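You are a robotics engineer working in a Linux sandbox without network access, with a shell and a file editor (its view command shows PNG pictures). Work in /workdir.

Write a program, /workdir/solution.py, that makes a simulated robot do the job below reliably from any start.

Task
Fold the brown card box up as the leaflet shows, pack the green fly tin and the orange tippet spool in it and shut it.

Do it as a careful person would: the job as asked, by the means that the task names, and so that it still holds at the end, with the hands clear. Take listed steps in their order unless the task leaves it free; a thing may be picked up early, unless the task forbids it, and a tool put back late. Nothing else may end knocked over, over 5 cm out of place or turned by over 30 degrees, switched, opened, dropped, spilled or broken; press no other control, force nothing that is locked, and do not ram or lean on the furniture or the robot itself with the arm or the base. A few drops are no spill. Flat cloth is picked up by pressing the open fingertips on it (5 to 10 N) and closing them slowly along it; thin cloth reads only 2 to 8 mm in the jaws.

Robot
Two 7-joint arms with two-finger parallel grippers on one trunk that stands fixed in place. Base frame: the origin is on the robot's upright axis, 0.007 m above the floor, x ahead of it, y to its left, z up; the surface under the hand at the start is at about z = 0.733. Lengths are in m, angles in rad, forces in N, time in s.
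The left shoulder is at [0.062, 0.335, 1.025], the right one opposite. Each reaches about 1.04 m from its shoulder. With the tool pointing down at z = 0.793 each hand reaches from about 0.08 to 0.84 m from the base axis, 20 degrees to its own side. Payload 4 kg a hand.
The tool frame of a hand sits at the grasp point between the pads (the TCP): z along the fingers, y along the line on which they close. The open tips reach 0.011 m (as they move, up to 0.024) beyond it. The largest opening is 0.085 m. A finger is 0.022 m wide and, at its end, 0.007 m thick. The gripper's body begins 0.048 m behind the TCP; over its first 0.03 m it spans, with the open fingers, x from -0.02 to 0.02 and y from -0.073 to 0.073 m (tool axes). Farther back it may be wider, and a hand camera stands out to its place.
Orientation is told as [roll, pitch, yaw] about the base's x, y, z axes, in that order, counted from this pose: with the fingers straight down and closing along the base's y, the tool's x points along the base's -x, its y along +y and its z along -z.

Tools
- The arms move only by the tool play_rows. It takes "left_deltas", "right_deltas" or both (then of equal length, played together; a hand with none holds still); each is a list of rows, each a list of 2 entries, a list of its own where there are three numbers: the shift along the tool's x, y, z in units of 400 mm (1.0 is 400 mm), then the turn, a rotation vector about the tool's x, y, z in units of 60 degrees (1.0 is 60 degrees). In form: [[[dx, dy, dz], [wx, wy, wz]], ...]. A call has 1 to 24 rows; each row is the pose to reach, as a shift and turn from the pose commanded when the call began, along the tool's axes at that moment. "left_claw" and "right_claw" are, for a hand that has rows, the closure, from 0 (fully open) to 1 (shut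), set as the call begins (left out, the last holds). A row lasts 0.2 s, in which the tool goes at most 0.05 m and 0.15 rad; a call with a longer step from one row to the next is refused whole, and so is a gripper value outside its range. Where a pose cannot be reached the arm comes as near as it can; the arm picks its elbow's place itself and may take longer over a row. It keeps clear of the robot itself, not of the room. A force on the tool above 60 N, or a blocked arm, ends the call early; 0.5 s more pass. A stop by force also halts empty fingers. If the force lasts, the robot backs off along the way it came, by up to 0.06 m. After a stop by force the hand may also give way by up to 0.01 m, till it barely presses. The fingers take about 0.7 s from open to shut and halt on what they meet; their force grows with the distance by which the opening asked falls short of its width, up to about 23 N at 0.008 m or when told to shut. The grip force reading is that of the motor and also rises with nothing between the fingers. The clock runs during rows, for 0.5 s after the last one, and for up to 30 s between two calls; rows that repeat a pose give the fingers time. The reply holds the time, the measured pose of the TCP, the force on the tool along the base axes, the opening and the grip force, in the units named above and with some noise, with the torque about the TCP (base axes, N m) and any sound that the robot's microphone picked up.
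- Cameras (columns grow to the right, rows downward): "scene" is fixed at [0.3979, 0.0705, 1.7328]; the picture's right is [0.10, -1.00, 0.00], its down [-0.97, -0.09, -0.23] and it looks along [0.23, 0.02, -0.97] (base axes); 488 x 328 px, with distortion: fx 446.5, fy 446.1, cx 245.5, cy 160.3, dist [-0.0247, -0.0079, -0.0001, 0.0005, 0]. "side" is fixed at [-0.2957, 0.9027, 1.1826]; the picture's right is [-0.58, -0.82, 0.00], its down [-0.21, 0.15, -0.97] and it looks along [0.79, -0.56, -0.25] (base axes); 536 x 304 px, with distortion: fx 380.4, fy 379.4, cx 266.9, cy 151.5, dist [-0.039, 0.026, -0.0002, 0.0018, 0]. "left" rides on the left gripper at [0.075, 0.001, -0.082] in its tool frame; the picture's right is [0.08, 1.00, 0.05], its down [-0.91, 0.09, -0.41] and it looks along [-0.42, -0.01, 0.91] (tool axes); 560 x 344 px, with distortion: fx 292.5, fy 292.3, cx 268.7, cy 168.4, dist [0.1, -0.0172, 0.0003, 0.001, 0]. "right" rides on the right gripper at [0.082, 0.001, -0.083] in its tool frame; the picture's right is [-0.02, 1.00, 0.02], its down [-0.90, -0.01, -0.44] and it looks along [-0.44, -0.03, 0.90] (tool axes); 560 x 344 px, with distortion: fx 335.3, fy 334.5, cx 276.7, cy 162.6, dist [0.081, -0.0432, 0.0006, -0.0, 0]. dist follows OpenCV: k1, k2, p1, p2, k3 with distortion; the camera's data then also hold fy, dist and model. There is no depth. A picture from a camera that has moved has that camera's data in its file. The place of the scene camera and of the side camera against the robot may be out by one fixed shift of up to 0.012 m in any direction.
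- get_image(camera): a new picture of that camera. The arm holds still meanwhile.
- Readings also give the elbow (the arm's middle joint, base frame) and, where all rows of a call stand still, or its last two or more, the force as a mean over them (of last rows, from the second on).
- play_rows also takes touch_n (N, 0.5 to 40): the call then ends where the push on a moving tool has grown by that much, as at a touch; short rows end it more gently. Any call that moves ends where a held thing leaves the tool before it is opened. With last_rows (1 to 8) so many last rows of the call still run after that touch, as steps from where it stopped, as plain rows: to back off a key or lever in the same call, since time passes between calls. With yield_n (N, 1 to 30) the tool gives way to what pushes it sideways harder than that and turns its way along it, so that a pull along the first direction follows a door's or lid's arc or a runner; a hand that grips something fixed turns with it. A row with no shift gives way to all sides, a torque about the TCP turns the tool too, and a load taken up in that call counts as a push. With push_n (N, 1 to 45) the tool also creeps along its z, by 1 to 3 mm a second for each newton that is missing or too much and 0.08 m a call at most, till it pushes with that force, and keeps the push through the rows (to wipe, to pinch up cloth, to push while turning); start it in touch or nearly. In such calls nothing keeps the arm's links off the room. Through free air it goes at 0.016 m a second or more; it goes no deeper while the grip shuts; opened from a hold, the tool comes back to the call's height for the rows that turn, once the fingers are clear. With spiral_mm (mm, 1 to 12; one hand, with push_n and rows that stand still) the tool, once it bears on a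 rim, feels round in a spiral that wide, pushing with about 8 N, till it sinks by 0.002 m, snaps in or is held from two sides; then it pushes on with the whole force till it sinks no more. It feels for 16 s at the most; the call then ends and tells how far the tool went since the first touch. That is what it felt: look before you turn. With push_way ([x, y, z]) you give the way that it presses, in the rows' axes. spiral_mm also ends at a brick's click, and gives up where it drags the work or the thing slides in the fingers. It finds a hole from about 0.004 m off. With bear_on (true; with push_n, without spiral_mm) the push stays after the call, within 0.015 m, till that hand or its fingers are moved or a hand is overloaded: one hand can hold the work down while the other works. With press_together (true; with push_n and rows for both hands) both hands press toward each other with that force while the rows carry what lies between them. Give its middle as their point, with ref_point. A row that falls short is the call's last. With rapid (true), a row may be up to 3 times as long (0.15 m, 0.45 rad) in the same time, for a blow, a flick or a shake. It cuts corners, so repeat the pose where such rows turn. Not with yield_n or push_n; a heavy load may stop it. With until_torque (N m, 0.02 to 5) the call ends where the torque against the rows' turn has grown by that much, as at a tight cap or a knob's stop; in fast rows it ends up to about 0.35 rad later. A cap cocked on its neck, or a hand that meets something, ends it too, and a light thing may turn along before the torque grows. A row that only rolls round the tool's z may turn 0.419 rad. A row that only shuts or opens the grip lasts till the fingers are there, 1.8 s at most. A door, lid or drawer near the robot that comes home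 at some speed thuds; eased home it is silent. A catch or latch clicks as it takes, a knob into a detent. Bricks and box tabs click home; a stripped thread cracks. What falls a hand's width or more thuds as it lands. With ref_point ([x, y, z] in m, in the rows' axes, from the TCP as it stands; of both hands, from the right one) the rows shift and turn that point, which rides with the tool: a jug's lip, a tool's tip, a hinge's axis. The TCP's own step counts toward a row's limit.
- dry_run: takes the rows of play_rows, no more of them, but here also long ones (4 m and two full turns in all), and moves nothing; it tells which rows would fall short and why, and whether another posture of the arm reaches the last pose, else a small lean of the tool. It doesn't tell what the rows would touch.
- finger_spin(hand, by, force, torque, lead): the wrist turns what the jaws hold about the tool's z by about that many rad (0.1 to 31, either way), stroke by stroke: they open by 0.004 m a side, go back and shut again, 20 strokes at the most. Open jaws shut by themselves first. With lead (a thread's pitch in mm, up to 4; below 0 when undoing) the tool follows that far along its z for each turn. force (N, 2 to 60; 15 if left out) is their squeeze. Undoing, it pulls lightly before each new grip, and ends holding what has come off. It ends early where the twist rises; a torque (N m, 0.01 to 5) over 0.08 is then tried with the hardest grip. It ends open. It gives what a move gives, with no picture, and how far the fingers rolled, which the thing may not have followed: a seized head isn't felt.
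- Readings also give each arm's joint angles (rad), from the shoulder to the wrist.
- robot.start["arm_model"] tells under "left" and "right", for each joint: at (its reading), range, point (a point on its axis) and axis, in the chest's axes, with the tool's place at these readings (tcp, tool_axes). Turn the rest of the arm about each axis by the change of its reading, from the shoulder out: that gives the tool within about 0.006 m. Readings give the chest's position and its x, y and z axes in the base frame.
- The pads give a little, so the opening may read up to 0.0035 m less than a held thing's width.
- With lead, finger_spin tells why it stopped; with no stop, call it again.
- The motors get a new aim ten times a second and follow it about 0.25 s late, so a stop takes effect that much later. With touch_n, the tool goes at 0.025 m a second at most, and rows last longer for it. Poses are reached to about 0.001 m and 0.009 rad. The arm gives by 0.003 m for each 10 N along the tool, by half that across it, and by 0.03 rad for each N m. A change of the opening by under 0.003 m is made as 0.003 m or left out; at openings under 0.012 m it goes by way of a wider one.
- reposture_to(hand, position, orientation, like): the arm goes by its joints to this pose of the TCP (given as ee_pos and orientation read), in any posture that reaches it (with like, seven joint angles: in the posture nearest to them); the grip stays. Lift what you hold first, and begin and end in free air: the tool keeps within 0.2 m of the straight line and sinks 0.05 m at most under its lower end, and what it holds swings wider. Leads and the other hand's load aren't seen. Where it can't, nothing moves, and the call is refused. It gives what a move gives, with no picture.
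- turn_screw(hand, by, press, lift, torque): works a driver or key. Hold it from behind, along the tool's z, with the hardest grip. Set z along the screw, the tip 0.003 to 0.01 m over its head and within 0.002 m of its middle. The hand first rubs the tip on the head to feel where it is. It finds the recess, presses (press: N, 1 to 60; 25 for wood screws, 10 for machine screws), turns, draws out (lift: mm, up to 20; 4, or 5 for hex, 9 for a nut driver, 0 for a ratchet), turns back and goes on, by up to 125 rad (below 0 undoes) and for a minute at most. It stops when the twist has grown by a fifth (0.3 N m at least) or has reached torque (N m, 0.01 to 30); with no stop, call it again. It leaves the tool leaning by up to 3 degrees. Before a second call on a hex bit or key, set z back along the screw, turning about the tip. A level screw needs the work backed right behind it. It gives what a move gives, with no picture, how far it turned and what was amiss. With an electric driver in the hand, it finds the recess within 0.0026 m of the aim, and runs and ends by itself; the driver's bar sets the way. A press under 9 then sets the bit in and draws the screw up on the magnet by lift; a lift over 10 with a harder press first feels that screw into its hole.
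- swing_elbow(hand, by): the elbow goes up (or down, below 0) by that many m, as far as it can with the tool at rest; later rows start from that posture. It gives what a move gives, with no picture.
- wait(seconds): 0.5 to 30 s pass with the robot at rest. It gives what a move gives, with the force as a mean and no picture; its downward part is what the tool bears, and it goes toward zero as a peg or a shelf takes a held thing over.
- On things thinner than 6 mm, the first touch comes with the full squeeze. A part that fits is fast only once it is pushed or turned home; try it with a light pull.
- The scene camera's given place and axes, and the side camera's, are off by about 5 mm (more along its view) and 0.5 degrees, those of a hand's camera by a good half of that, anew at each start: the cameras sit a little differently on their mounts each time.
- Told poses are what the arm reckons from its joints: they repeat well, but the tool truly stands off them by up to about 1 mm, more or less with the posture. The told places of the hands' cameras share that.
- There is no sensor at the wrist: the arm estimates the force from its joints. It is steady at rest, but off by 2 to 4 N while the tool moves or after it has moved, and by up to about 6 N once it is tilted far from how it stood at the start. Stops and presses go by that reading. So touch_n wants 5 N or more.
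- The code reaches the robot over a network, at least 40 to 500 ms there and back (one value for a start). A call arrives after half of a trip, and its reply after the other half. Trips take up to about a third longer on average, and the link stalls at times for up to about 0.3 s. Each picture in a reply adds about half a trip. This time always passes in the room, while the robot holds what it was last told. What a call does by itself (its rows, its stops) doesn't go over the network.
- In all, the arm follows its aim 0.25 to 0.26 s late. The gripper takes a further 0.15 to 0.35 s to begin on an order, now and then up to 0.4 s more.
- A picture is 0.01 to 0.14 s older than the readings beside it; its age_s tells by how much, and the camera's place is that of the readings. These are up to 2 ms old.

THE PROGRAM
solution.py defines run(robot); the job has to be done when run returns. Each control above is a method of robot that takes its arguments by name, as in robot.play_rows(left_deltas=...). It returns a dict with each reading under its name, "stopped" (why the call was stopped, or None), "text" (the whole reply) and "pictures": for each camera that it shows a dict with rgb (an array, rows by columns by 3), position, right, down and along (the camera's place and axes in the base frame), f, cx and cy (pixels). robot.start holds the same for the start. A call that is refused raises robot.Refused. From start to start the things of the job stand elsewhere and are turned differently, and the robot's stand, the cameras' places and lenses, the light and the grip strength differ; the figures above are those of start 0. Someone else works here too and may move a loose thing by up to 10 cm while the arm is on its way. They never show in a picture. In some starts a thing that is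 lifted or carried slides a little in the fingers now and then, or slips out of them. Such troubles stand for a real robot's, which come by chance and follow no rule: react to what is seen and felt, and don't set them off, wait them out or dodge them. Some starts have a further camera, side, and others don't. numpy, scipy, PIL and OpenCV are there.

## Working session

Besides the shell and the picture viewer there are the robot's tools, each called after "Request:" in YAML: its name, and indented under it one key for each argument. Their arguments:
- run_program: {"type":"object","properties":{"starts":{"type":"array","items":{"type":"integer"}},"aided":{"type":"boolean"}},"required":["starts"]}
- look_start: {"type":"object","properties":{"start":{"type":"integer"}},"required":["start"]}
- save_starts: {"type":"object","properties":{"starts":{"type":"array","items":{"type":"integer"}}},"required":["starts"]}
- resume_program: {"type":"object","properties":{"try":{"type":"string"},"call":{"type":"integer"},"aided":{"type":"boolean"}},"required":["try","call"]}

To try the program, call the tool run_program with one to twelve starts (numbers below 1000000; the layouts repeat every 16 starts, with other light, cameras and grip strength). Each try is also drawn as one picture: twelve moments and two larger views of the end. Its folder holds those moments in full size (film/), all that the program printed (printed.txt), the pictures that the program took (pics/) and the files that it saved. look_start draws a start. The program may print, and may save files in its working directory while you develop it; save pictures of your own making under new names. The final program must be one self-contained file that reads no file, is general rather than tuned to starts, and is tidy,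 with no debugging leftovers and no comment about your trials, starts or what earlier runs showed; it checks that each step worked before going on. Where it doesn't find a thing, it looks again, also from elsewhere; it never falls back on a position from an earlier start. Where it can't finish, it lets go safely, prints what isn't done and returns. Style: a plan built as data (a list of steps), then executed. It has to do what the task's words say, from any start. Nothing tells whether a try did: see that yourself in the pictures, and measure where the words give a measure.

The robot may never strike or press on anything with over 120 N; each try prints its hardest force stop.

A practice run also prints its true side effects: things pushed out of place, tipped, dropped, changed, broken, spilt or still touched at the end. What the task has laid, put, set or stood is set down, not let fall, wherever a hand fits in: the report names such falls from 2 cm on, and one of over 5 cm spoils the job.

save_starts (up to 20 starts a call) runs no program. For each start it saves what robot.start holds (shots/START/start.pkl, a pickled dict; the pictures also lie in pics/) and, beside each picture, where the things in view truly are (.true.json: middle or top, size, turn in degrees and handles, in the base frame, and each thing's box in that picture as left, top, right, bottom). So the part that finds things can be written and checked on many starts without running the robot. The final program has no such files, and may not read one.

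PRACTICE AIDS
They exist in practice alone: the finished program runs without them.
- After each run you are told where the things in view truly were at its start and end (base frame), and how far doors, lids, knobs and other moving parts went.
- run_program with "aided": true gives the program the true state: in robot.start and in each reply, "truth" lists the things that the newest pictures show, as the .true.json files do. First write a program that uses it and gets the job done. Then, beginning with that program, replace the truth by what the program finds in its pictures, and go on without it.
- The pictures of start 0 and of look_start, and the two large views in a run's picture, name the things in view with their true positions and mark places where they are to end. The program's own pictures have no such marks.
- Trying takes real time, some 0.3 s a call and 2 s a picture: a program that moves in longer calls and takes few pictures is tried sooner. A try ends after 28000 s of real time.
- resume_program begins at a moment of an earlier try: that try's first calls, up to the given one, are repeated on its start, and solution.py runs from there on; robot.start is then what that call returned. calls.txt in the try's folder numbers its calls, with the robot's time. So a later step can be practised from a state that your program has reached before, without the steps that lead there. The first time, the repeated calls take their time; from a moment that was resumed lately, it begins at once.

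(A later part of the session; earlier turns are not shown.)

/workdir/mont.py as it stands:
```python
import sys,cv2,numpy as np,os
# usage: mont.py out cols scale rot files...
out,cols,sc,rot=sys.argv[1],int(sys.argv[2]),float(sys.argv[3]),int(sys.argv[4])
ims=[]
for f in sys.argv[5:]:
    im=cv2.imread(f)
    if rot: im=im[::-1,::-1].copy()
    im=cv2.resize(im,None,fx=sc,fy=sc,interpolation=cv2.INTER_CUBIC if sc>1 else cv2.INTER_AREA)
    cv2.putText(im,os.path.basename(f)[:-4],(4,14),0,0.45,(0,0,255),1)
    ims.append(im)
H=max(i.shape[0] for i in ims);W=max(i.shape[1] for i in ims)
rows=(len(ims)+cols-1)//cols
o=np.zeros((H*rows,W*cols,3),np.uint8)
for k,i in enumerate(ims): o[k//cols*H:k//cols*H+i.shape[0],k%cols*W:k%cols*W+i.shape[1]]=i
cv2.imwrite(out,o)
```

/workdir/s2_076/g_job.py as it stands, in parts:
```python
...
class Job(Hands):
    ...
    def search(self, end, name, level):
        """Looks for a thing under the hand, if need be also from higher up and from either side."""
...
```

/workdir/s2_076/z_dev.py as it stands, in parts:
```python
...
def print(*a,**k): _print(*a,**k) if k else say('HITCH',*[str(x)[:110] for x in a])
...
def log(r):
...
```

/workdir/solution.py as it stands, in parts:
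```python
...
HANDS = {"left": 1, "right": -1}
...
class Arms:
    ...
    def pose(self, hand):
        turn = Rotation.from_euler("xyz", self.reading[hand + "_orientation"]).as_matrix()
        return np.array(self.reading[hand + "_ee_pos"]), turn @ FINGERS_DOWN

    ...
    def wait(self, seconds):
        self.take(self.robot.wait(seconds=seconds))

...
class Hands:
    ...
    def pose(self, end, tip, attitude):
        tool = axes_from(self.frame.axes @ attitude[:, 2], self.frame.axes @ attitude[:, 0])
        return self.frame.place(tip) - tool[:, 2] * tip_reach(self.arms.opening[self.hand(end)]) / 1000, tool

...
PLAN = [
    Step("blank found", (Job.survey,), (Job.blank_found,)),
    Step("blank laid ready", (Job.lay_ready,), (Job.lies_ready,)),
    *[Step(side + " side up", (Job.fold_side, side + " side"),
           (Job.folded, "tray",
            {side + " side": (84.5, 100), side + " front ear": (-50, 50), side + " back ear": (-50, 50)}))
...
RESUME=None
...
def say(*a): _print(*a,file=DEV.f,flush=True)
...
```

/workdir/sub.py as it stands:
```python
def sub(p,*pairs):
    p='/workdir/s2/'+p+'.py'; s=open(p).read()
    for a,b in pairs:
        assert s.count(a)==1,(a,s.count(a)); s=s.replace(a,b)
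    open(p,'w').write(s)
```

```bash
cd /workdir && ./V 077_start85 7; ./V 077_start85 8; ./V 077_start85 9; diff <(cut -d' ' -f1,2,4 runs/076_start85/calls.txt) <(cut -d' ' -f1,2,4 runs/077_start85/calls.txt) | head -40
```

```text
== 7 near back ear in (call 128)
#129 249s fold_ear: F[-0.3 -99.8 120.3]f[-1 2 1] B[60.4 130.5 100.3]f[-0 2 1]w53 
#130 252s hold: F[55.0 -19.3 5.6]f[3 -1 19] 
#131 253s bear: F[54.9 -19.2 5.6]f[0 -3 29] 
#132 255s fold_ear: B[155.8 114.5 22.9]f[1 2 2]w53 NS=82 
#133 257s fold_ear: B[111.9 113.5 23.1]f[2 2 2]w52 NBE=26 
#134 258s fold_ear: B[91.1 98.1 22.9]f[0 2 2]w52 NBE=54 
#135 260s fold_ear: B[81.5 36.3 23.5]f[1 4 0]w53 NBE=134 
#136 261s fold_ear: B[85.7 36.8 23.0]f[4 2 2]w24 NBE=153 
#137 268s fold_ear: 
#138 271s fold_ear: B[88.9 86.0 85.6]f[0 0 1]w38 box[-2.5 -0.2 -0.3 0.6] NBE=90 
#139 272s let_go: F[54.9 -17.7 15.6]f[1 3 -2] B[88.5 86.1 95.6]f[2 -1 -0]w38 
   seen-true [1.7 0.5 0.3 -0.2] FFE=86/89
== 8 front wall up (call 142)
== 8 front wall up (call 142)
#143 278s raise_front: F[-0.8 -159.7 109.4]f[-0 1 -1]w61 
#144 281s hold: B[0.9 -14.5 6.3]f[4 3 24] 
#145 282s bear: B[1.0 -14.4 6.3]f[1 3 30] 
#146 284s hook: F[-0.2 -136.9 4.4]f[2 -0 8]w62 
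#147 286s hook: F[-0.5 -154.5 2.5]f[2 -0 4]w61 
#148 287s hook: F[-1.0 -148.2 1.6]f[1 -9 5]w62 
#149 288s bear: F[-0.9 -147.5 1.1]f[1 -14 5]w63 B[1.0 -14.6 6.2]f[2 11 31] 
#150 290s hook: F[-1.1 -144.6 18.8]f[-0 -13 3]w63 WT=9 IW=9 
#151 291s hook: F[-1.3 -133.3 38.0]f[-1 -14 6]w63 WT=15 IW=27 
#152 292s hook: F[-1.0 -124.0 46.7]f[1 -10 9]w63 B[1.0 -14.6 6.3]f[1 3 29] IW=42 
#153 294s raise_front: F[0.1 -155.8 45.9]f[1 3 2]w61 WT=1 IW=16 
#154 296s raise_front: F[-0.1 -143.1 25.3]f[1 1 -2]w61 
#155 298s raise_front: F[-0.2 -147.7 23.9]f[1 2 -2]w26 FW=4 WT=5 IW=22 
#156 299s raise_front: F[-0.3 -138.2 22.7]f[1 1 -2]w26 FW=6 
#157 300s grip_card: F[-0.4 -137.6 23.7]f[-0 2 -2]w3 FW=8 WT=9 IW=31 
#158 302s raise_front: F[-0.3 -130.8 40.5]f[-4 1 -3]w3 FW=22 IW=27 
#159 303s raise_front: F[-0.3 -117.1 59.1]f[-0 3 -4]w3 box[-2.0 -1.4 -0.3 0.1] FW=42 WT=6 IW=21 
#160 304s raise_front: F[0.0 -98.8 72.5]f[0 -1 -3]w3 FW=61 WT=3 IW=15 
#161 306s raise_front: F[-0.2 -72.0 80.5]f[-2 -2 -8]w3 FW=85 WT=-2 IW=4 
#162 310s raise_front: 
#163 312s raise_front: F[-0.0 -97.7 73.1]f[2 3 -3]w3 FW=61 WT=2 IW=16 
#164 313s raise_front: F[-0.1 -99.1 76.8]f[1 2 -0]w46 FW=49 
#165 314s raise_front: F[-0.4 -111.6 125.1]f[1 2 -1]w46 FW=46 
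#166 316s let_go: F[-1.4 -111.0 133.9]f[3 2 0]w46 B[1.7 -14.8 16.2]f[-0 1 3] 
   seen-true [1.8 1.1 0.3 -0.1]
== 9 inner wall locked (call 169)
== 9 inner wall locked (call 169)
#170 322s lock_inner_wall: F[-0.5 -198.2 115.2]f[2 2 -1] 
#171 324s hold: B[1.0 42.0 6.5]f[2 1 25] 
#172 325s bear: B[1.0 42.0 6.4]f[-0 0 30] 
#173 328s roll_inner_wall: F[-0.2 -154.9 55.1]f[1 2 -0] 
#174 330s roll_inner_wall: F[0.1 -114.7 68.7]f[1 2 -1] FW=57 
#175 331s roll_inner_wall: F[-0.6 -90.1 78.9]f[1 1 0] FW=75 
#176 332s roll_inner_wall: F[-0.3 -66.1 77.4]f[1 -1 2] FW=90 WT=5 IW=19 
#177 333s roll_inner_wall: F[-1.2 -48.6 71.5]f[1 -3 4] WT=23 IW=38 FFE=106 NFE=96 
#178 334s roll_inner_wall: F[-1.3 -38.7 71.1]f[-1 -2 2] WT=30 
#179 335s roll_inner_wall: F[-1.1 -39.7 70.1]f[1 4 8] WT=32 IW=40 FFE=90 NFE=92 
#180 336s roll_inner_wall: F[-1.2 -42.2 63.7]f[1 3 12] FW=84 WT=57 
#181 337s roll_inner_wall: F[-1.2 -39.8 56.8]f[1 4 11] FW=86 WT=77 NS=88 NFE=89 
#182 338s roll_inner_wall: F[-1.4 -37.2 50.8]f[0 3 10] FW=88 WT=90 FS=89 
#183 339s roll_inner_wall: F[-1.5 -33.1 43.2]f[-0 2 7] WT=96 NS=90 
#184 340s roll_inner_wall: F[-1.4 -30.1 36.6]f[0 3 6] IW=44 
#185 341s roll_inner_wall: F[-0.9 -28.9 29.5]f[0 3 6] IW=50 
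#186 342s bear: B[0.9 42.0 6.3]f[2 1 41] 
#187 343s draw_tabs: F[-0.7 -26.1 13.9]f[-1 2 4] IW=57 
#188 344s draw_tabs: F[-0.2 -24.2 5.1]f[-1 4 2] 
#189 345s draw_tabs: F[0.1 -28.7 3.7]f[-3 12 0] IW=64 
#190 346s draw: F[1.1 -35.0 5.3]f[-0 14 1] B[0.5 39.4 6.3]f[2 -4 41] box[-1.2 -4.3 -0.3 0.8] WT=87 IW=78 
#191 347s draw: F[1.4 -40.5 7.3]f[-0 15 1] B[0.6 39.1 6.3]f[-0 -7 40] WT=78 IW=91 
#192 348s draw: F[1.3 -45.0 8.9]f[0 16 1] B[0.5 39.0 6.4]f[-0 -10 42] FW=89 WT=71 IW=102 
#193 349s draw: F[1.5 -50.2 9.6]f[0 15 -1] B[0.6 39.0 6.4]f[-1 -13 41] IW=109 
#194 350s draw: F[1.5 -50.2 10.7]f[-0 22 -4] B[0.5 39.0 6.6]f[-1 -16 43] 
#195 351s draw: 
#196 353s draw_tabs: F[-0.4 -34.5 11.9]f[-0 1 -0] B[0.5 39.0 6.3]f[-1 -3 29] WT=76 IW=102 
#197 354s draw_tabs: F[-0.3 -34.4 73.4]f[0 1 -2] 
#198 358s press_tabs: F[-0.5 -49.1 57.6]f[7 -2 26] box[-0.8 -1.5 -0.6 0.8] WT=94 IW=86  heard: click, click
#199 360s press_tabs: 
#200 361s press_tabs: F[-0.6 -50.5 70.4]f[0 2 -1] 
#201 363s let_go: F[-1.7 -50.8 80.6]f[0 1 -0] B[1.4 42.6 16.1]f[-2 -0 1] 
   seen-true [1.6 0.7 0.3 -0.1] IW=97/85 FFE=87/90 FBE=85/88
DONE
real 511
4,307c4,204
< 4 26.4 play_rows
< 5 26.6 get_image
< 6 26.9 get_image
< 7 28.6 play_rows
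< 8 28.8 get_image
< 9 29.0 get_image
< 10 31.2 play_rows
< 11 31.3 get_image
< 12 31.6 get_image
< 13 34.8 play_rows
< 14 36.1 play_rows
< 15 37.5 play_rows
< 16 42.3 play_rows
< 17 45.5 play_rows
< 18 47.2 play_rows
< 19 48.3 play_rows
< 20 50.2 play_rows
< 21 50.4 get_image
< 22 50.6 get_image
< 23 54.8 play_rows
< 24 58.1 play_rows
< 25 59.1 play_rows
< 26 60.2 play_rows
< 27 62.1 play_rows
< 28 62.3 get_image
< 29 62.5 get_image
< 30 65.3 play_rows
< 31 66.6 play_rows
< 32 69.3 play_rows
< 33 71.0 play_rows
< 34 72.2 play_rows
< 35 73.5 play_rows
< 36 74.6 play_rows
< 37 76.0 play_rows
< 38 77.5 play_rows
< 39 79.4 play_rows
< 40 80.7 play_rows
< 41 81.9 play_rows
< 42 83.3 play_rows
```

```bash
cd /workdir && python3 - <<'E'
from sub import sub
sub('z_dev',("    if RESUME and RESUME.get('mid'):","    if RESUME and RESUME.get('relook'):\n        j.arms.aim={h:j.arms.pose(h) for h in HANDS}; j.arms.opening={h:0 for h in HANDS}; c=PLAN[first-1].check; say('CHECK',c[0](j,*c[1:]))\n    if RESUME and RESUME.get('mid'):"))
E
LAST=10 ./B 077_start85 9; sed -i "s/^RESUME={/RESUME={'relook':1,/" solution.py
```

```text
== 9 inner wall locked (call 169)
```

Request:
resume_program:
  try: "076_start85"
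  call: 167
  aided: true

```text
start 85: the program ran to its end; ended at 368 s after 38 calls; force stops 0; side effects: none; picture: runs/078_start85/film.png
truly, at the start (base frame, m): brown card box middle [0.547, -0.087, 0.748], turned 157.0 degrees; green fly tin middle [0.64, 0.277, 0.754], turned 83.0 degrees; brown card box inside top [0.547, -0.089, 0.749], turned 157.0 degrees; orange tippet spool middle [0.57, -0.399, 0.754], turned -111.0 degrees; brown card box left lid wing middle [0.576, -0.296, 0.748], turned to 0.0 degrees (shut 90.0, open 0.0); brown card box lid flap middle [0.447, -0.327, 0.748], turned to -0.0 degrees (shut 90.0, open 0.0); brown card box lid middle [0.479, -0.252, 0.748], turned to -0.0 degrees (shut 90.0, open 0.0); brown card box right front ear middle [0.472, 0.042, 0.748], turned to -0.0 degrees (shut 90.0, open 0.0); brown card box inner wall middle [0.607, 0.054, 0.748], turned to -0.0 degrees (shut 90.0, open 0.0); brown card box wall top middle [0.595, 0.026, 0.748], turned to -0.0 degrees (shut 90.0, open 0.0); brown card box front wall middle [0.583, -0.002, 0.748], turned to -0.0 degrees (shut 90.0, open 0.0); brown card box back wall middle [0.512, -0.172, 0.748], turned to -0.0 degrees (shut 90.0, open 0.0); brown card box left back ear middle [0.622, -0.216, 0.748], turned to 0.0 degrees (shut 90.0, open 0.0); brown card box right lid wing middle [0.379, -0.213, 0.748], turned to 0.0 degrees (shut 90.0, open 0.0); brown card box right side middle [0.437, -0.041, 0.748], turned to -0.0 degrees (shut 90.0, open 0.0); brown card box right back ear middle [0.403, -0.124, 0.748], turned to 0.0 degrees (shut 90.0, open 0.0)
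truly, at the end (base frame, m): brown card box middle [0.487, -0.028, 0.748], turned -175.0 degrees; green fly tin middle [0.64, 0.277, 0.754], turned 83.0 degrees; brown card box inside top [0.487, -0.03, 0.75], turned -175.0 degrees; orange tippet spool middle [0.57, -0.399, 0.754], turned -111.0 degrees; brown card box wall top middle [0.482, 0.032, 0.803], turned to 90.1 degrees (shut 90.0, open 0.0); brown card box front wall middle [0.482, 0.036, 0.776], turned to 89.5 degrees (shut 90.0, open 0.0); brown card box inner wall middle [0.483, 0.029, 0.776], turned to 89.2 degrees (shut 90.0, open 0.0); brown card box left front ear middle [0.544, 0.037, 0.776], turned to 89.6 degrees (shut 90.0, open 0.0); brown card box right front ear middle [0.42, 0.027, 0.776], turned to 89.6 degrees (shut 90.0, open 0.0); brown card box lid middle [0.502, -0.206, 0.748], turned to -0.0 degrees (shut 90.0, open 0.0); brown card box lid flap middle [0.509, -0.288, 0.748], turned to 0.0 degrees (shut 90.0, open 0.0); brown card box back wall middle [0.495, -0.12, 0.748], turned to 0.0 degrees (shut 90.0, open 0.0); brown card box right lid wing middle [0.395, -0.218, 0.748], turned to 0.1 degrees (shut 90.0, open 0.0); brown card box left side middle [0.578, -0.021, 0.776], turned to 89.9 degrees (shut 90.0, open 0.0); brown card box right side middle [0.396, -0.036, 0.776], turned to 89.9 degrees (shut 90.0, open 0.0); brown card box left lid wing middle [0.609, -0.2, 0.748], turned to 0.1 degrees (shut 90.0, open 0.0)
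truly, parts that move: brown card box left lid wing turns from 90 (shut) to 0 (open) degrees: 0 at the start, 0 to 0.1 on the way, 0.1 at the end; brown card box lid flap turns from 90 (shut) to 0 (open) degrees: -0 at the start, -0 to -0 on the way, 0 at the end; brown card box lid turns from 90 (shut) to 0 (open) degrees: -0 at the start, -0.1 to -0 on the way, -0 at the end; brown card box right front ear turns from 90 (shut) to 0 (open) degrees: -0 at the start, -27.9 to 152.9 on the way, 89.6 at the end; brown card box inner wall turns from 90 (shut) to 0 (open) degrees: -0 at the start, -0 to 109.2 on the way, 89.2 at the end; brown card box wall top turns from 90 (shut) to 0 (open) degrees: -0 at the start, -2.9 to 97 on the way, 90.1 at the end; brown card box front wall turns from 90 (shut) to 0 (open) degrees: -0 at the start, -0 to 91.7 on the way, 89.5 at the end; brown card box back wall turns from 90 (shut) to 0 (open) degrees: -0 at the start, -0 to 1 on the way, 0 at the end
```

```bash
cd /workdir && cut -c1-160 runs/078_start85/log.txt; python3 mont.py /tmp/m.png 2 1 0 runs/076_start85/pics/{201,248}_left.png runs/076_start85/pics/{202,249}_right.png; grep -o "'fixes':{[^}]*}" runs/077_start85/state.txt | tail -1
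```

```text
#170 319s stand_back: F[0.5 -100.2 120.0]f[1 0 -1] B[0.0 99.9 119.6]f[-1 -1 3] box[-5.8 -19.0 -0.3 0.6] FW=46 IW=18 FS=86 FFE=88 FBE=89 NS=82 NFE=90 NBE=90 tin[
   !! share 0.87
   seen-true [1.6 0.5 0.3 -0.1] FW=57/46 WT=7/1 IW=-13/18
CHECK True
== 9 inner wall locked (call 172)
#173 322s lock_inner_wall: F[0.3 -199.2 116.0]f[1 2 0] box[-1.7 -0.5 -0.3 0.1] 
#174 325s hold: B[1.0 42.0 6.4]f[2 2 24] 
#175 326s bear: B[1.0 41.9 6.4]f[-1 3 30] 
#176 329s roll_inner_wall: F[0.4 -154.7 55.5]f[2 2 -0] 
#177 330s roll_inner_wall: F[0.4 -115.1 69.1]f[-0 0 -0] FW=57 
#178 332s roll_inner_wall: F[-0.4 -89.8 79.0]f[1 1 1] FW=74 WT=2 
#179 334s roll_inner_wall: F[-0.3 -66.7 77.0]f[1 -0 -1] FW=90 IW=21 
#180 335s roll_inner_wall: F[-0.6 -49.2 70.7]f[-0 -3 2] WT=20 IW=42 FFE=111 NFE=98 
#181 336s roll_inner_wall: F[-0.7 -39.2 71.2]f[1 -3 4] WT=25 IW=43 FFE=116 NFE=100 
#182 337s roll_inner_wall: F[-0.7 -39.6 70.2]f[2 2 10] WT=27 FFE=96 NFE=93 
#183 338s roll_inner_wall: F[-0.7 -41.5 64.9]f[1 2 12] FW=86 WT=48 IW=46 FFE=89 NFE=90 
#184 339s roll_inner_wall: F[-0.8 -38.5 62.0]f[4 2 21] FW=88 WT=51 IW=50 NS=83 NFE=94 
#185 340s roll_inner_wall: F[-0.8 -37.5 49.7]f[1 3 9] WT=87 FS=89 NS=89 NFE=89 
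#186 340s roll_inner_wall: F[-0.4 -33.3 41.3]f[2 3 6] WT=93 IW=48 
#187 341s roll_inner_wall: F[-0.2 -30.4 34.7]f[0 4 4] WT=96 
#188 342s roll_inner_wall: F[-0.4 -29.8 28.7]f[-0 3 5] IW=52 
#189 344s bear: B[1.0 41.8 6.3]f[1 4 40] 
#190 345s draw_tabs: F[0.8 -27.0 13.4]f[-0 3 4] IW=58 
#191 346s draw_tabs: F[0.5 -25.0 5.0]f[1 4 2] 
#192 346s draw_tabs: F[0.4 -29.0 3.8]f[-0 13 -4] IW=64 
#193 348s draw: F[1.1 -35.9 5.6]f[0 14 -3] B[0.9 38.7 6.2]f[1 -3 40] box[-1.9 -4.2 -0.3 0.5] WT=85 IW=80 
#194 349s draw: F[1.1 -41.5 6.1]f[1 15 -3] B[0.9 38.6 6.2]f[-0 -5 40] WT=75 IW=96 
#195 350s draw: F[1.0 -46.6 7.7]f[0 15 -3] B[0.9 38.6 6.2]f[-1 -8 40] WT=70 IW=106 
#196 351s draw: F[1.3 -50.0 9.0]f[0 16 -6] B[0.9 38.4 6.4]f[-1 -11 41] IW=109 
#197 352s draw: F[1.5 -50.3 10.7]f[-2 21 -7] B[0.9 38.4 6.5]f[-1 -15 41] 
#198 353s draw: B[1.1 38.4 6.6]f[-2 -18 42] 
#199 355s draw_tabs: F[0.5 -34.8 11.2]f[1 1 -1] B[0.9 38.5 6.2]f[-1 -2 29] WT=76 IW=103 
#200 356s draw_tabs: F[0.3 -34.4 72.7]f[1 2 -0] 
#201 359s press_tabs: F[0.1 -49.7 57.8]f[8 -2 26] box[-1.7 -0.9 -0.6 0.6] FW=90 WT=90 IW=89  heard: click, click
#202 362s press_tabs: 
#203 364s press_tabs: F[-0.2 -50.5 71.3]f[0 2 -1] 
#204 365s let_go: F[0.1 -50.9 81.7]f[0 2 0] B[1.3 42.0 15.9]f[1 0 2] 
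#205 367s stand_back: F[-0.4 -100.6 120.5]f[2 3 1] B[-0.3 189.7 120.7]f[1 -0 0] 
   seen-true [1.7 0.6 0.3 -0.1] IW=98/89 FFE=87/90 FBE=85/88
DONE
real 436
'fixes':{'left':np.array([0.1368515, 0.9228562, -1.6400835, 0.0814651, 0.1033744, 0.2177878, -0.5700427]),'right':np.array([-0.1279469, -0.2582944, -0.3985244, -0.3380886, -0.0026247, -0.0550676, -0.1281737]),'scene':np.array([-3.5474404, 2.6807984, -3.1307511, -0.1630209, -0.224255, -0.114261, -0.3166614])}
```

View /tmp/m.png

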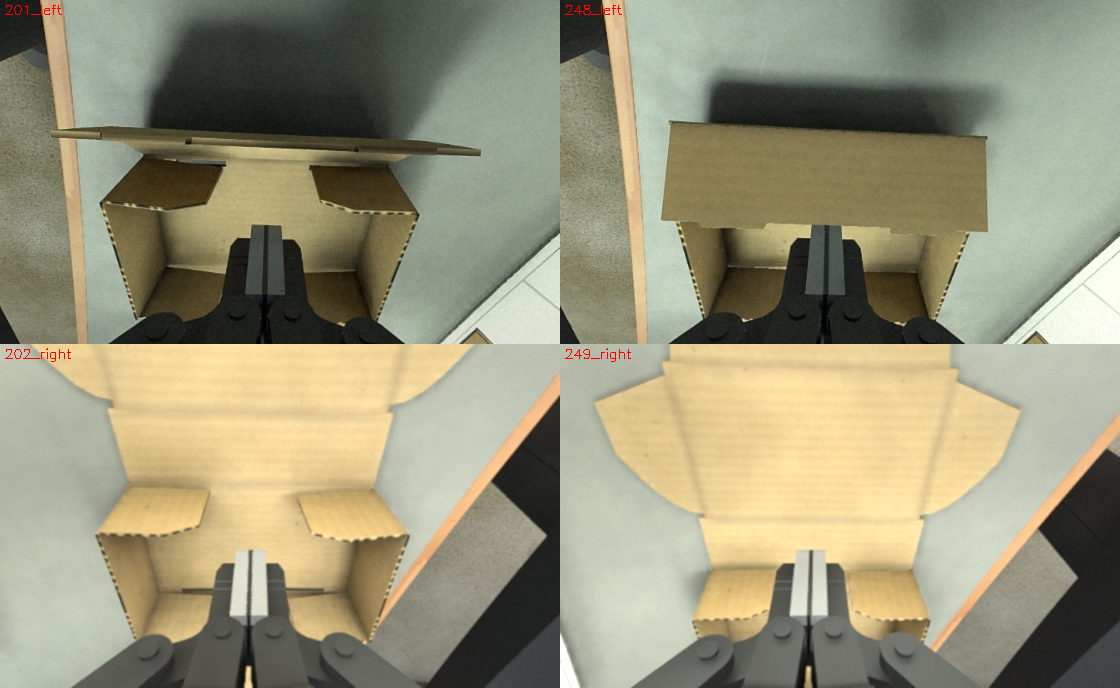

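```bash
cd /workdir && grep -n -E "NS=|FS=|^==" runs/077_start85/log.txt | cut -c1-150 | head -60; python3 - <<'E'
import re,glob
for d in sorted(glob.glob('runs/0[4-7]*_start*')):
    try: L=open(d+'/log.txt').read()
    except: continue
    if '== 9 ' not in L or int(d[5:8])<46: continue
    a=L.split('== 9 ')[0]; b=L.split('== 9 ')[1].split('== 10 ')[0]
    a='\n'.join(l for l in a.split('\n') if l.startswith('#'))
    g=lambda k,t:(re.findall(r' '+k+r'=(-?\d+)',t) or ['?'])[-1]
    if g('NS',a)=='?': continue
    r=[l for l in b.split('\n') if 'roll_inner' in l]
    fz=[int(re.search(r'F\[.*?\]f\[\S+ \S+ (\S+?)\]',l)[1]) for l in r if ' F[' in l]
    t='\n'.join(r[:7])
    print(d[5:],'NS',g('NS',a),'FS',g('FS',a),'NFE',g('NFE',a),'FFE',g('FFE',a),'| WT',g('WT',t),'IW',g('IW',t),'fz',fz[6:11])
E
```

```text
1:== 0 blank found (call 0)
13:== 1 blank laid ready (call 15)
26:== 2 near side up (call 29)
34:#37 77s hook: B[103.7 2.1 22.7]f[15 0 3]w74 NS=18 
35:#38 78s hook: B[92.0 2.0 42.4]f[12 3 7]w74 NS=43 
36:#39 80s hook: F[-44.3 -4.8 6.5]f[0 -3 26] B[94.6 2.5 41.0]f[6 2 4]w73 NS=40 
37:#40 81s lift_edge: B[116.7 1.5 19.7]f[-1 0 2]w72 NS=19 
42:#45 88s hook: B[92.5 1.9 28.0]f[13 1 8]w74 NS=42 
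43:#46 89s hook: B[72.0 2.1 40.5]f[3 -2 1]w72 NS=70 
44:#47 91s hook: F[-43.6 -4.5 6.5]f[2 -2 27] B[62.7 1.5 44.8]f[4 2 1]w72 NS=81 
45:#48 93s crease: B[63.2 -0.3 38.2]f[3 1 2]w31 NS=110 
46:#49 96s crease: B[43.2 1.7 33.5]f[5 0 11]w31 NS=138 NFE=-6 NBE=-6 
47:#50 96s crease: B[40.9 1.7 30.9]f[5 2 16]w31 NS=143 NFE=-16 NBE=-16 
49:#52 106s crease: B[39.6 1.7 29.4]f[4 1 12]w31 NS=146 NFE=-26 NBE=-26 
50:#53 109s crease: B[101.7 2.4 74.1]f[1 -0 2]w30 NS=86 NFE=-11 NBE=-11 
54:== 3 far side up (call 57)
60:#63 125s bear: F[46.6 -4.4 6.5]f[8 -5 33] B[-109.8 4.5 7.1]f[-12 0 1]w74 FS=2 
62:#65 127s hook: B[-104.5 4.8 27.6]f[-12 0 2]w74 FS=24 
63:#66 129s hook: B[-93.1 4.7 44.3]f[-9 4 6]w74 FS=46 
64:#67 130s hook: F[46.7 -4.2 6.6]f[2 -4 30] B[-97.0 4.3 41.8]f[-3 3 4]w73 FS=40 
65:#68 131s lift_edge: B[-120.4 0.6 18.6]f[0 1 3]w72 FS=20 
67:#70 134s hook: B[-106.0 1.6 12.2]f[-6 1 2]w73 FS=24 
68:#71 135s bear: F[46.1 -5.2 6.3]f[9 -3 32] B[-104.0 1.7 15.0]f[-11 -1 4]w74 FS=28 
69:#72 136s bear: B[-102.6 1.5 17.1]f[-13 -3 5]w74 FS=31 
70:#73 137s bear: B[-101.4 1.4 18.2]f[-15 -3 6]w74 FS=32 
71:#74 139s hook: B[-85.8 2.2 30.8]f[-8 2 4]w73 FS=57 
72:#75 140s hook: B[-68.6 2.1 40.1]f[-3 1 -0]w72 FS=78 
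73:#76 142s hook: F[46.1 -5.0 6.3]f[3 -2 30] B[-60.0 1.6 45.4]f[-5 0 -1]w72 FS=88 
74:#77 143s crease: B[-60.4 -0.1 38.8]f[-4 2 2]w30 box[-2.8 0.1 -0.3 -0.7] FS=119 
75:#78 146s crease: B[-46.4 1.6 35.0]f[-7 1 7]w30 FS=138 FFE=-5 FBE=-5 
76:#79 147s crease: B[-43.5 1.6 31.8]f[-5 3 14]w30 FS=143 FFE=-17 FBE=-17 
77:#80 148s crease: B[-42.0 1.9 29.9]f[-5 3 14]w30 FS=146 FFE=-26 FBE=-26 
78:#81 157s crease: B[-39.6 1.8 26.0]f[-5 3 11]w30 FS=153 FFE=-51 FBE=-51 
79:#82 158s crease: B[-101.8 1.7 75.0]f[2 -0 1]w30 FS=90 FFE=-24 FBE=-24 
83:== 4 far front ear in (call 86)
93:#96 189s fold_ear: F[-89.2 -85.6 85.1]f[0 2 -1]w38 FS=87 FFE=89 
97:== 5 near front ear in (call 100)
99:#102 196s hold: B[55.4 20.1 5.6]f[4 4 25] NS=84 
111:== 6 far back ear in (call 114)
116:#119 230s fold_ear: B[-111.3 114.3 23.1]f[-2 -0 1]w52 FS=91 FBE=24 
118:#121 233s fold_ear: B[-81.1 36.9 23.2]f[-1 2 1]w53 FS=88 FBE=133 
119:#122 234s fold_ear: B[-82.5 37.0 23.6]f[-0 -0 0]w23 FS=90 FBE=150 
121:#124 244s fold_ear: B[-88.4 85.9 86.0]f[1 -0 -0]w38 FS=87 FBE=88 
125:== 7 near back ear in (call 128)
129:#132 255s fold_ear: B[155.8 114.5 22.9]f[1 2 2]w53 NS=82 
139:== 8 front wall up (call 142)
166:== 9 inner wall locked (call 169)
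178:#181 337s roll_inner_wall: F[-1.2 -39.8 56.8]f[1 4 11] FW=86 WT=77 NS=88 NFE=89 
179:#182 338s roll_inner_wall: F[-1.4 -37.2 50.8]f[0 3 10] FW=88 WT=90 FS=89 
180:#183 339s roll_inner_wall: F[-1.5 -33.1 43.2]f[-0 2 7] WT=96 NS=90 
046_start11 NS 88 FS 86 NFE 89 FFE 90 | WT 45 IW 28 fz [6, 7, 7, 11, 7]
046_start13 NS 85 FS 86 NFE 89 FFE 89 | WT 32 IW 40 fz [6, 6, 9, 7, 4]
046_start14 NS 87 FS 85 NFE 90 FFE 89 | WT 33 IW 40 fz [10, 11, 15, 10, 7]
046_start16 NS 84 FS 85 NFE 90 FFE 88 | WT 29 IW 41 fz [7, 10, 10, 6, 3]
046_start4 NS 85 FS 85 NFE 90 FFE 88 | WT 36 IW 38 fz [13, 13, 11, 8, 7]
046_start7 NS 87 FS 86 NFE 90 FFE 88 | WT 40 IW 32 fz [7, 7, 10, 8, 9]
046_start8 NS 83 FS 87 NFE 93 FFE 89 | WT 38 IW 32 fz [6, 11, 10, 10, 9]
047_start0 NS 84 FS 86 NFE 90 FFE 89 | WT 37 IW 34 fz [10, 11, 11, 11, 9]
047_start1 NS 85 FS 85 NFE 90 FFE 90 | WT 26 IW 44 fz [9, 7, 12, 8, 5]
047_start10 NS 84 FS 85 NFE 90 FFE 88 | WT 37 IW 33 fz [11, 13, 9, 9, 8]
047_start12 NS 83 FS 85 NFE 90 FFE 89 | WT 46 IW 31 fz [8, 8, 10, 8, 7]
047_start15 NS 83 FS 86 NFE 91 FFE 89 | WT 37 IW 33 fz [8, 12, 11, 9, 7]
047_start2 NS 86 FS 85 NFE 89 FFE 88 | WT 36 IW 39 fz [11, 10, 11, 9, 7]
047_start5 NS 85 FS 86 NFE 90 FFE 89 | WT 36 IW 36 fz [10, 9, 10, 7, 7]
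047_start9 NS 84 FS 85 NFE 91 FFE 89 | WT 38 IW 33 fz [13, 16, 13, 12, 10]
048_start12 NS 85 FS 86 NFE 90 FFE 89 | WT 47 IW 27 fz [7, 10, 13, 15, 8]
048_start17 NS 84 FS 87 NFE 90 FFE 90 | WT 35 IW 36 fz [8, 11, 13, 8, 6]
048_start19 NS 84 FS 86 NFE 90 FFE 88 | WT 46 IW 25 fz [5, 9, 8, 9, 8]
048_start20 NS 83 FS 86 NFE 91 FFE 89 | WT 42 IW 31 fz [12, 11, 10, 11, 9]
048_start22 NS 85 FS 85 NFE 90 FFE 88 | WT 33 IW 39 fz [7, 9, 10, 8, 6]
048_start23 NS 86 FS 86 NFE 89 FFE 89 | WT 36 IW 35 fz [9, 8, 10, 7, 7]
048_start24 NS 85 FS 86 NFE 92 FFE 89 | WT 35 IW 37 fz [8, 10, 10, 9, 8]
048_start31 NS 85 FS 86 NFE 90 FFE 88 | WT 50 IW 21 fz [4, 12, 9, 12, 10]
049_start18 NS 83 FS 84 NFE 90 FFE 89 | WT 42 IW 31 fz [9, 11, 9, 10, 10]
049_start21 NS 83 FS 86 NFE 90 FFE 89 | WT 35 IW 37 fz [10, 13, 11, 11, 8]
049_start25 NS 84 FS 86 NFE 90 FFE 88 | WT 24 IW 46 fz [10, 10, 10, 6, 5]
049_start26 NS 84 FS 85 NFE 90 FFE 88 | WT 33 IW 38 fz [9, 11, 11, 9, 7]
049_start27 NS 85 FS 86 NFE 90 FFE 88 | WT 38 IW 35 fz [12, 13, 10, 11, 9]
049_start29 NS 84 FS 85 NFE 90 FFE 90 | WT 46 IW 27 fz [7, 11, 12, 15, 10]
049_start30 NS 85 FS 84 NFE 89 FFE 90 | WT 41 IW 30 fz [7, 9, 10, 11, 7]
049_start32 NS 84 FS 83 NFE 90 FFE 89 | WT 42 IW 30 fz [10, 12, 7, 9, 8]
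052_start28 NS 84 FS 85 NFE 90 FFE 89 | WT 39 IW 34 fz [9, 12, 11, 10, 8]
052_start32 NS 86 FS 84 NFE 91 FFE 89 | WT 35 IW 36 fz [8, 11, 9, 7, 7]
052_start33 NS 84 FS 86 NFE 90 FFE 89 | WT 33 IW 38 fz [10, 12, 13, 8, 8]
052_start34 NS 85 FS 86 NFE 91 FFE 89 | WT 39 IW 33 fz [12, 12, 9, 12, 8]
052_start35 NS 86 FS 85 NFE 91 FFE 89 | WT 44 IW 27 fz [6, 12, 16, 13, 12]
052_start36 NS 85 FS 85 NFE 90 FFE 88 | WT 43 IW 31 fz [10, 12, 16, 13, 10]
052_start37 NS 85 FS 85 NFE 89 FFE 90 | WT 36 IW 36 fz [10, 11, 11, 9, 8]
052_start38 NS 83 FS 85 NFE 91 FFE 88 | WT 44 IW 28 fz [8, 14, 12, 12, 11]
065_start1 NS 85 FS 86 NFE 90 FFE 89 | WT 34 IW 36 fz [10, 12, 11, 9, 8]
065_start13 NS 84 FS 85 NFE 92 FFE 88 | WT 34 IW 36 fz [6, 8, 9, 6, 6]
065_start4 NS 85 FS 85 NFE 89 FFE 89 | WT 40 IW 34 fz [11, 13, 14, 10, 8]
065_start8 NS 82 FS 86 NFE 90 FFE 85 | WT 35 IW 36 fz [6, 12, 18, 25, 4]
077_start85 NS 82 FS 87 NFE 92 FFE 89 | WT 32 IW 40 fz [8, 12, 11, 10, 7]
078_start85 NS 82 FS 86 NFE 90 FFE 88 | WT 27 IW 43 fz [10, 12, 21, 9, 6]
```

```bash
cd /workdir && cat > probe.py <<'E'
def run(robot):
    r=robot.wait(seconds=0.5)
    T=r.get('truth') or []
    T=T.get('things',[]) if isinstance(T,dict) else T
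    print({t['name'][15:]:t['now'] for t in T if 'now' in t})
    print([t['centre'] for t in T if t['name']=='brown card box'])
    for k in ('left_ee_pos','left_contact_force','right_ee_pos','right_contact_force'): print(k,r[k])
E
cp probe.py solution.py
```

```text
(no output)
```

Request:
resume_program:
  try: "076_start85"
  call: 183
  aided: true

```text
start 85: the program ran to its end; ended at 337 s after 1 calls; force stops 0; side effects: swap box is still touched; swap box inner is still touched; picture: runs/079_start85/film.png
truly, at the start (base frame, m): brown card box middle [0.547, -0.087, 0.748], turned 157.0 degrees; green fly tin middle [0.64, 0.277, 0.754], turned 83.0 degrees; brown card box inside top [0.547, -0.089, 0.749], turned 157.0 degrees; orange tippet spool middle [0.57, -0.399, 0.754], turned -111.0 degrees; brown card box left lid wing middle [0.576, -0.296, 0.748], turned to 0.0 degrees (shut 90.0, open 0.0); brown card box lid flap middle [0.447, -0.327, 0.748], turned to -0.0 degrees (shut 90.0, open 0.0); brown card box lid middle [0.479, -0.252, 0.748], turned to -0.0 degrees (shut 90.0, open 0.0); brown card box right front ear middle [0.472, 0.042, 0.748], turned to -0.0 degrees (shut 90.0, open 0.0); brown card box inner wall middle [0.607, 0.054, 0.748], turned to -0.0 degrees (shut 90.0, open 0.0); brown card box wall top middle [0.595, 0.026, 0.748], turned to -0.0 degrees (shut 90.0, open 0.0); brown card box front wall middle [0.583, -0.002, 0.748], turned to -0.0 degrees (shut 90.0, open 0.0); brown card box back wall middle [0.512, -0.172, 0.748], turned to -0.0 degrees (shut 90.0, open 0.0); brown card box left back ear middle [0.622, -0.216, 0.748], turned to 0.0 degrees (shut 90.0, open 0.0); brown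 card box right lid wing middle [0.379, -0.213, 0.748], turned to 0.0 degrees (shut 90.0, open 0.0); brown card box right side middle [0.437, -0.041, 0.748], turned to -0.0 degrees (shut 90.0, open 0.0); brown card box right back ear middle [0.403, -0.124, 0.748], turned to 0.0 degrees (shut 90.0, open 0.0)
truly, at the end (base frame, m): brown card box middle [0.489, -0.031, 0.748], turned -176.0 degrees; green fly tin middle [0.64, 0.277, 0.754], turned 83.0 degrees; brown card box inside top [0.489, -0.033, 0.749], turned -176.0 degrees; orange tippet spool middle [0.57, -0.399, 0.754], turned -111.0 degrees; brown card box inner wall middle [0.485, 0.009, 0.79], turned to 94.2 degrees (shut 90.0, open 0.0); brown card box wall top middle [0.484, 0.031, 0.806], turned to 38.3 degrees (shut 90.0, open 0.0); brown card box back wall middle [0.496, -0.123, 0.748], turned to 0.0 degrees (shut 90.0, open 0.0); brown card box front wall middle [0.484, 0.033, 0.776], turned to 89.8 degrees (shut 90.0, open 0.0); brown card box right back ear middle [0.428, -0.097, 0.778], turned to 90.5 degrees (shut 90.0, open 0.0); brown card box left back ear middle [0.558, -0.088, 0.778], turned to 88.6 degrees (shut 90.0, open 0.0); brown card box left front ear middle [0.549, 0.033, 0.778], turned to 91.3 degrees (shut 90.0, open 0.0); brown card box right front ear middle [0.419, 0.023, 0.778], turned to 91.3 degrees (shut 90.0, open 0.0); brown card box right side middle [0.394, -0.039, 0.776], turned to 84.1 degrees (shut 90.0, open 0.0); brown card box left side middle [0.583, -0.024, 0.776], turned to 84.1 degrees (shut 90.0, open 0.0); brown card box lid middle [0.502, -0.209, 0.748], turned to -0.0 degrees (shut 90.0, open 0.0); brown card box right lid wing middle [0.396, -0.22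, 0.748], turned to 0.1 degrees (shut 90.0, open 0.0)
truly, parts that move: brown card box left lid wing turns from 90 (shut) to 0 (open) degrees: 0 at the start, 0 to 0 on the way, 0 at the end; brown card box lid flap turns from 90 (shut) to 0 (open) degrees: -0 at the start, -0 to -0 on the way, -0 at the end; brown card box lid turns from 90 (shut) to 0 (open) degrees: -0 at the start, -0 to -0 on the way, -0 at the end; brown card box right front ear turns from 90 (shut) to 0 (open) degrees: -0 at the start, -0 to 115.6 on the way, 91.3 at the end; brown card box inner wall turns from 90 (shut) to 0 (open) degrees: -0 at the start, -0 to 94.2 on the way, 94.2 at the end; brown card box wall top turns from 90 (shut) to 0 (open) degrees: -0 at the start, -0 to 48 on the way, 38.3 at the end; brown card box front wall turns from 90 (shut) to 0 (open) degrees: -0 at the start, -0 to 93.5 on the way, 89.8 at the end; brown card box back wall turns from 90 (shut) to 0 (open) degrees: -0 at the start, -0 to -0 on the way, 0 at the end
{'inner wall': 93.8, 'wall top': 38.1, 'back wall': 0.0, 'front wall': 90.0, 'right back ear': 90.5, 'left back ear': 88.6, 'left front ear': 91.7, 'right front ear': 91.7, 'right side': 84.0, 'left side': 84.0, 'lid': -0.0, 'right lid wing': 0.1}
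[[0.489, -0.031, 0.748]]
left_ee_pos [0.4861, 0.002, 0.8181]
left_contact_force [1.6, -3.6, 15.0]
right_ee_pos [0.4895, -0.0844, 0.7752]
right_contact_force [1.2, -3.6, 30.7]
```

```bash
cd /workdir && ./F; cat > sides.py <<'E'
import re,glob,sys
import numpy as np
R=[]
for d in sorted(glob.glob('runs/*_start*')):
    try: L=open(d+'/log.txt').read()
    except: continue
    if '== 8 ' not in L or '== 2 ' not in L or int(d[5:8])<int(sys.argv[1]): continue
    def sec(a,b): return '\n'.join(l for l in L.split(f'== {a} ')[1].split(f'== {b} ')[0].split('\n') if l.startswith('#'))
    v=lambda k,t:[int(x) for x in re.findall(r' '+k+r'=(-?\d+)',t)]
    o=d[5:].ljust(13)
    for k,s,e in (('NS',2,'NFE'),('FS',3,'FFE')):
        t=sec(s,s+1); full=L.split(f'== {s} ')[1].split(f'== {s+1} ')[0]
        f=[re.search(r'B\[(.*?)\]f\[(.*?)\]',l) for l in t.split('\n') if 'crease' in l]; f=[m for m in f if m]
        o+=f" | {k} n{full.count('seen')} {str(v(k,t)[-4:]):22} ear{v(e,t)[-1]:4} end {v(k,sec(s,9))[-1]} f[{f[-2][2]}]".ljust(62)
    x=re.findall(r'seen-true \[(\S+)',L); print(o,x[2] if len(x)>2 else '')
E
python3 sides.py 46
```

```text
unused ['across', 'at_wing', 'carried', 'cost', 'draw', 'flaws', 'leg', 'merit', 'misses', 'path_cost', 'place_cost', 'pushing', 'room', 'run', 'spanning', 'succeeds', 'unpack', 'views_from']
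046_start11   | NS n1 [146, 149, 157, 93]    ear -36 end 88 f[3 2 10]       | FS n1 [142, 144, 147, 87]    ear -12 end 86 f[-3 2 11]      0.2
046_start13   | NS n1 [145, 148, 154, 91]    ear -28 end 85 f[5 1 10]       | FS n1 [142, 144, 147, 87]    ear -13 end 86 f[-1 3 11]      0.8
046_start14   | NS n1 [147, 151, 158, 93]    ear -38 end 87 f[6 0 8]        | FS n1 [141, 144, 147, 87]    ear -13 end 85 f[-3 -0 12]     0.1
046_start16   | NS n1 [143, 146, 149, 88]    ear -17 end 84 f[7 -1 13]      | FS n1 [141, 143, 147, 87]    ear -12 end 85 f[-2 -2 11]     -0.1
046_start4    | NS n1 [144, 146, 148, 87]    ear -14 end 85 f[5 3 12]       | FS n1 [141, 143, 146, 87]    ear -12 end 85 f[-3 1 10]      0.4
046_start7    | NS n1 [146, 150, 157, 93]    ear -36 end 87 f[2 -0 7]       | FS n1 [142, 145, 147, 87]    ear -13 end 86 f[-3 1 10]      1.0
046_start8    | NS n1 [138, 142, 144, 86]    ear -11 end 83 f[2 1 11]       | FS n1 [143, 145, 147, 87]    ear -13 end 87 f[-5 1 10]      0.5
047_start0    | NS n2 [140, 144, 147, 87]    ear -13 end 84 f[4 1 10]       | FS n1 [142, 144, 147, 87]    ear -13 end 86 f[-6 -2 10]     0.6
047_start1    | NS n1 [138, 143, 146, 87]    ear -13 end 85 f[7 5 11]       | FS n1 [142, 144, 147, 87]    ear -13 end 85 f[-2 3 9]       0.8
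047_start10   | NS n1 [138, 143, 145, 86]    ear -12 end 84 f[3 2 9]        | FS n1 [142, 144, 147, 87]    ear -13 end 85 f[-5 0 11]      1.1
047_start12   | NS n1 [142, 144, 147, 87]    ear -13 end 83 f[2 1 9]        | FS n1 [141, 143, 147, 87]    ear -12 end 85 f[-4 2 9]       0.6
047_start15   | NS n1 [136, 141, 142, 85]    ear  -8 end 83 f[4 1 8]        | FS n1 [142, 145, 148, 87]    ear -14 end 86 f[-3 1 10]      0.3
047_start2    | NS n1 [143, 145, 147, 87]    ear -13 end 86 f[4 3 11]       | FS n1 [141, 144, 147, 87]    ear -13 end 85 f[-3 0 9]       -0.0
047_start5    | NS n1 [138, 143, 146, 86]    ear -12 end 85 f[5 -0 7]       | FS n1 [143, 145, 147, 87]    ear -13 end 86 f[-5 1 9]       1.6
047_start9    | NS n1 [137, 141, 145, 86]    ear  -9 end 84 f[5 2 10]       | FS n1 [141, 144, 147, 87]    ear -12 end 85 f[-2 3 9]       0.6
048_start12   | NS n1 [142, 143, 145, 86]    ear -10 end 85 f[2 1 9]        | FS n1 [141, 144, 147, 87]    ear -13 end 86 f[-6 2 10]      0.3
048_start17   | NS n1 [137, 142, 144, 85]    ear  -9 end 84 f[3 0 10]       | FS n1 [143, 145, 147, 87]    ear -13 end 87 f[-6 -0 11]     1.2
048_start19   | NS n1 [137, 142, 144, 86]    ear -10 end 84 f[4 1 9]        | FS n1 [142, 144, 147, 87]    ear -13 end 86 f[-4 0 9]       1.1
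048_start20   | NS n1 [137, 141, 144, 85]    ear  -8 end 83 f[6 3 12]       | FS n1 [142, 144, 147, 87]    ear -13 end 86 f[-3 1 10]      1.2
048_start22   | NS n2 [140, 144, 146, 87]    ear -12 end 85 f[5 3 12]       | FS n1 [142, 144, 147, 87]    ear -13 end 85 f[-2 2 9]       0.8
048_start23   | NS n3 [145, 148, 154, 92]    ear -30 end 86 f[6 2 7]        | FS n1 [142, 144, 147, 87]    ear -13 end 86 f[-3 3 10]      0.8
048_start24   | NS n2 [139, 145, 147, 88]    ear -16 end 85 f[6 1 14]       | FS n1 [143, 145, 147, 87]    ear -13 end 86 f[-4 -0 14]     0.1
048_start31   | NS n2 [141, 145, 147, 87]    ear -13 end 85 f[6 2 8]        | FS n1 [142, 144, 147, 87]    ear -13 end 86 f[-1 3 10]      0.7
049_start18   | NS n1 [145, 147, 149, 88]    ear -18 end 83 f[3 2 9]        | FS n1 [141, 143, 147, 87]    ear -12 end 84 f[-4 0 10]      -0.5
049_start21   | NS n1 [143, 145, 147, 87]    ear -13 end 83 f[3 2 13]       | FS n1 [143, 145, 147, 87]    ear -13 end 86 f[-4 1 13]      0.7
049_start25   | NS n1 [139, 143, 146, 87]    ear -13 end 84 f[5 1 12]       | FS n1 [143, 145, 147, 87]    ear -13 end 86 f[-2 0 12]      0.5
049_start26   | NS n1 [138, 144, 145, 87]    ear -12 end 84 f[4 0 10]       | FS n1 [143, 145, 147, 87]    ear -13 end 85 f[-5 -4 8]      1.4
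049_start27   | NS n1 [143, 145, 146, 87]    ear -13 end 85 f[3 0 12]       | FS n1 [142, 145, 147, 87]    ear -13 end 86 f[-3 1 10]      0.5
049_start29   | NS n1 [143, 146, 148, 87]    ear -14 end 84 f[5 3 9]        | FS n1 [142, 144, 147, 87]    ear -13 end 85 f[-4 3 10]      1.1
049_start30   | NS n1 [139, 144, 146, 88]    ear -15 end 85 f[7 2 12]       | FS n1 [142, 144, 147, 87]    ear -12 end 84 f[-5 1 13]      0.3
049_start32   | NS n1 [144, 146, 148, 88]    ear -16 end 84 f[7 2 10]       | FS n1 [140, 143, 145, 86]    ear -11 end 83 f[-1 1 11]      -0.4
052_start28   | NS n1 [143, 145, 147, 87]    ear -13 end 84 f[5 1 8]        | FS n1 [142, 144, 147, 87]    ear -13 end 85 f[-0 2 9]       0.6
052_start32   | NS n1 [138, 144, 146, 87]    ear -14 end 86 f[7 0 12]       | FS n1 [141, 144, 147, 87]    ear -12 end 84 f[-3 -1 10]     0.4
052_start33   | NS n1 [138, 143, 146, 86]    ear -11 end 84 f[2 1 8]        | FS n1 [141, 144, 147, 87]    ear -12 end 86 f[-3 1 9]       2.0
052_start34   | NS n1 [138, 143, 146, 87]    ear -13 end 85 f[3 4 11]       | FS n1 [143, 145, 147, 87]    ear -13 end 86 f[-4 4 11]      0.7
052_start35   | NS n1 [137, 141, 143, 85]    ear  -7 end 86 f[6 2 9]        | FS n1 [142, 144, 147, 87]    ear -13 end 85 f[-4 1 11]      0.5
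052_start36   | NS n1 [136, 140, 142, 84]    ear  -6 end 85 f[4 4 11]       | FS n1 [142, 144, 147, 87]    ear -13 end 85 f[-5 0 12]      1.1
052_start37   | NS n1 [139, 144, 146, 87]    ear -15 end 85 f[6 3 10]       | FS n1 [142, 144, 147, 87]    ear -13 end 85 f[-2 1 11]      -0.1
052_start38   | NS n1 [137, 142, 146, 86]    ear -11 end 83 f[6 3 10]       | FS n1 [141, 143, 147, 87]    ear -12 end 85 f[-4 1 11]      0.8
065_start1    | NS n1 [138, 143, 145, 87]    ear -13 end 85 f[5 5 9]        | FS n1 [141, 144, 147, 87]    ear -12 end 86 f[-2 3 10]      1.2
065_start13   | NS n1 [141, 143, 145, 86]    ear -10 end 84 f[5 1 10]       | FS n1 [142, 144, 147, 87]    ear -13 end 85 f[-3 1 12]      0.6
065_start4    | NS n1 [142, 143, 146, 86]    ear -11 end 85 f[3 2 9]        | FS n1 [141, 144, 147, 87]    ear -13 end 85 f[-6 1 8]       0.6
065_start8    | NS n1 [136, 140, 142, 84]    ear  -6 end 82 f[1 0 7]        | FS n1 [143, 145, 147, 87]    ear -13 end 86 f[-3 1 12]      0.3Traceback (most recent call last):
  File "/workdir/sides.py", line 14, in <module>
    o+=f" | {k} n{full.count('seen')} {str(v(k,t)[-4:]):22} ear{v(e,t)[-1]:4} end {v(k,sec(s,9))[-1]} f[{f[-2][2]}]".ljust(62)
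                                                                ~~~~~~^^^^
IndexError: list index out of range
```

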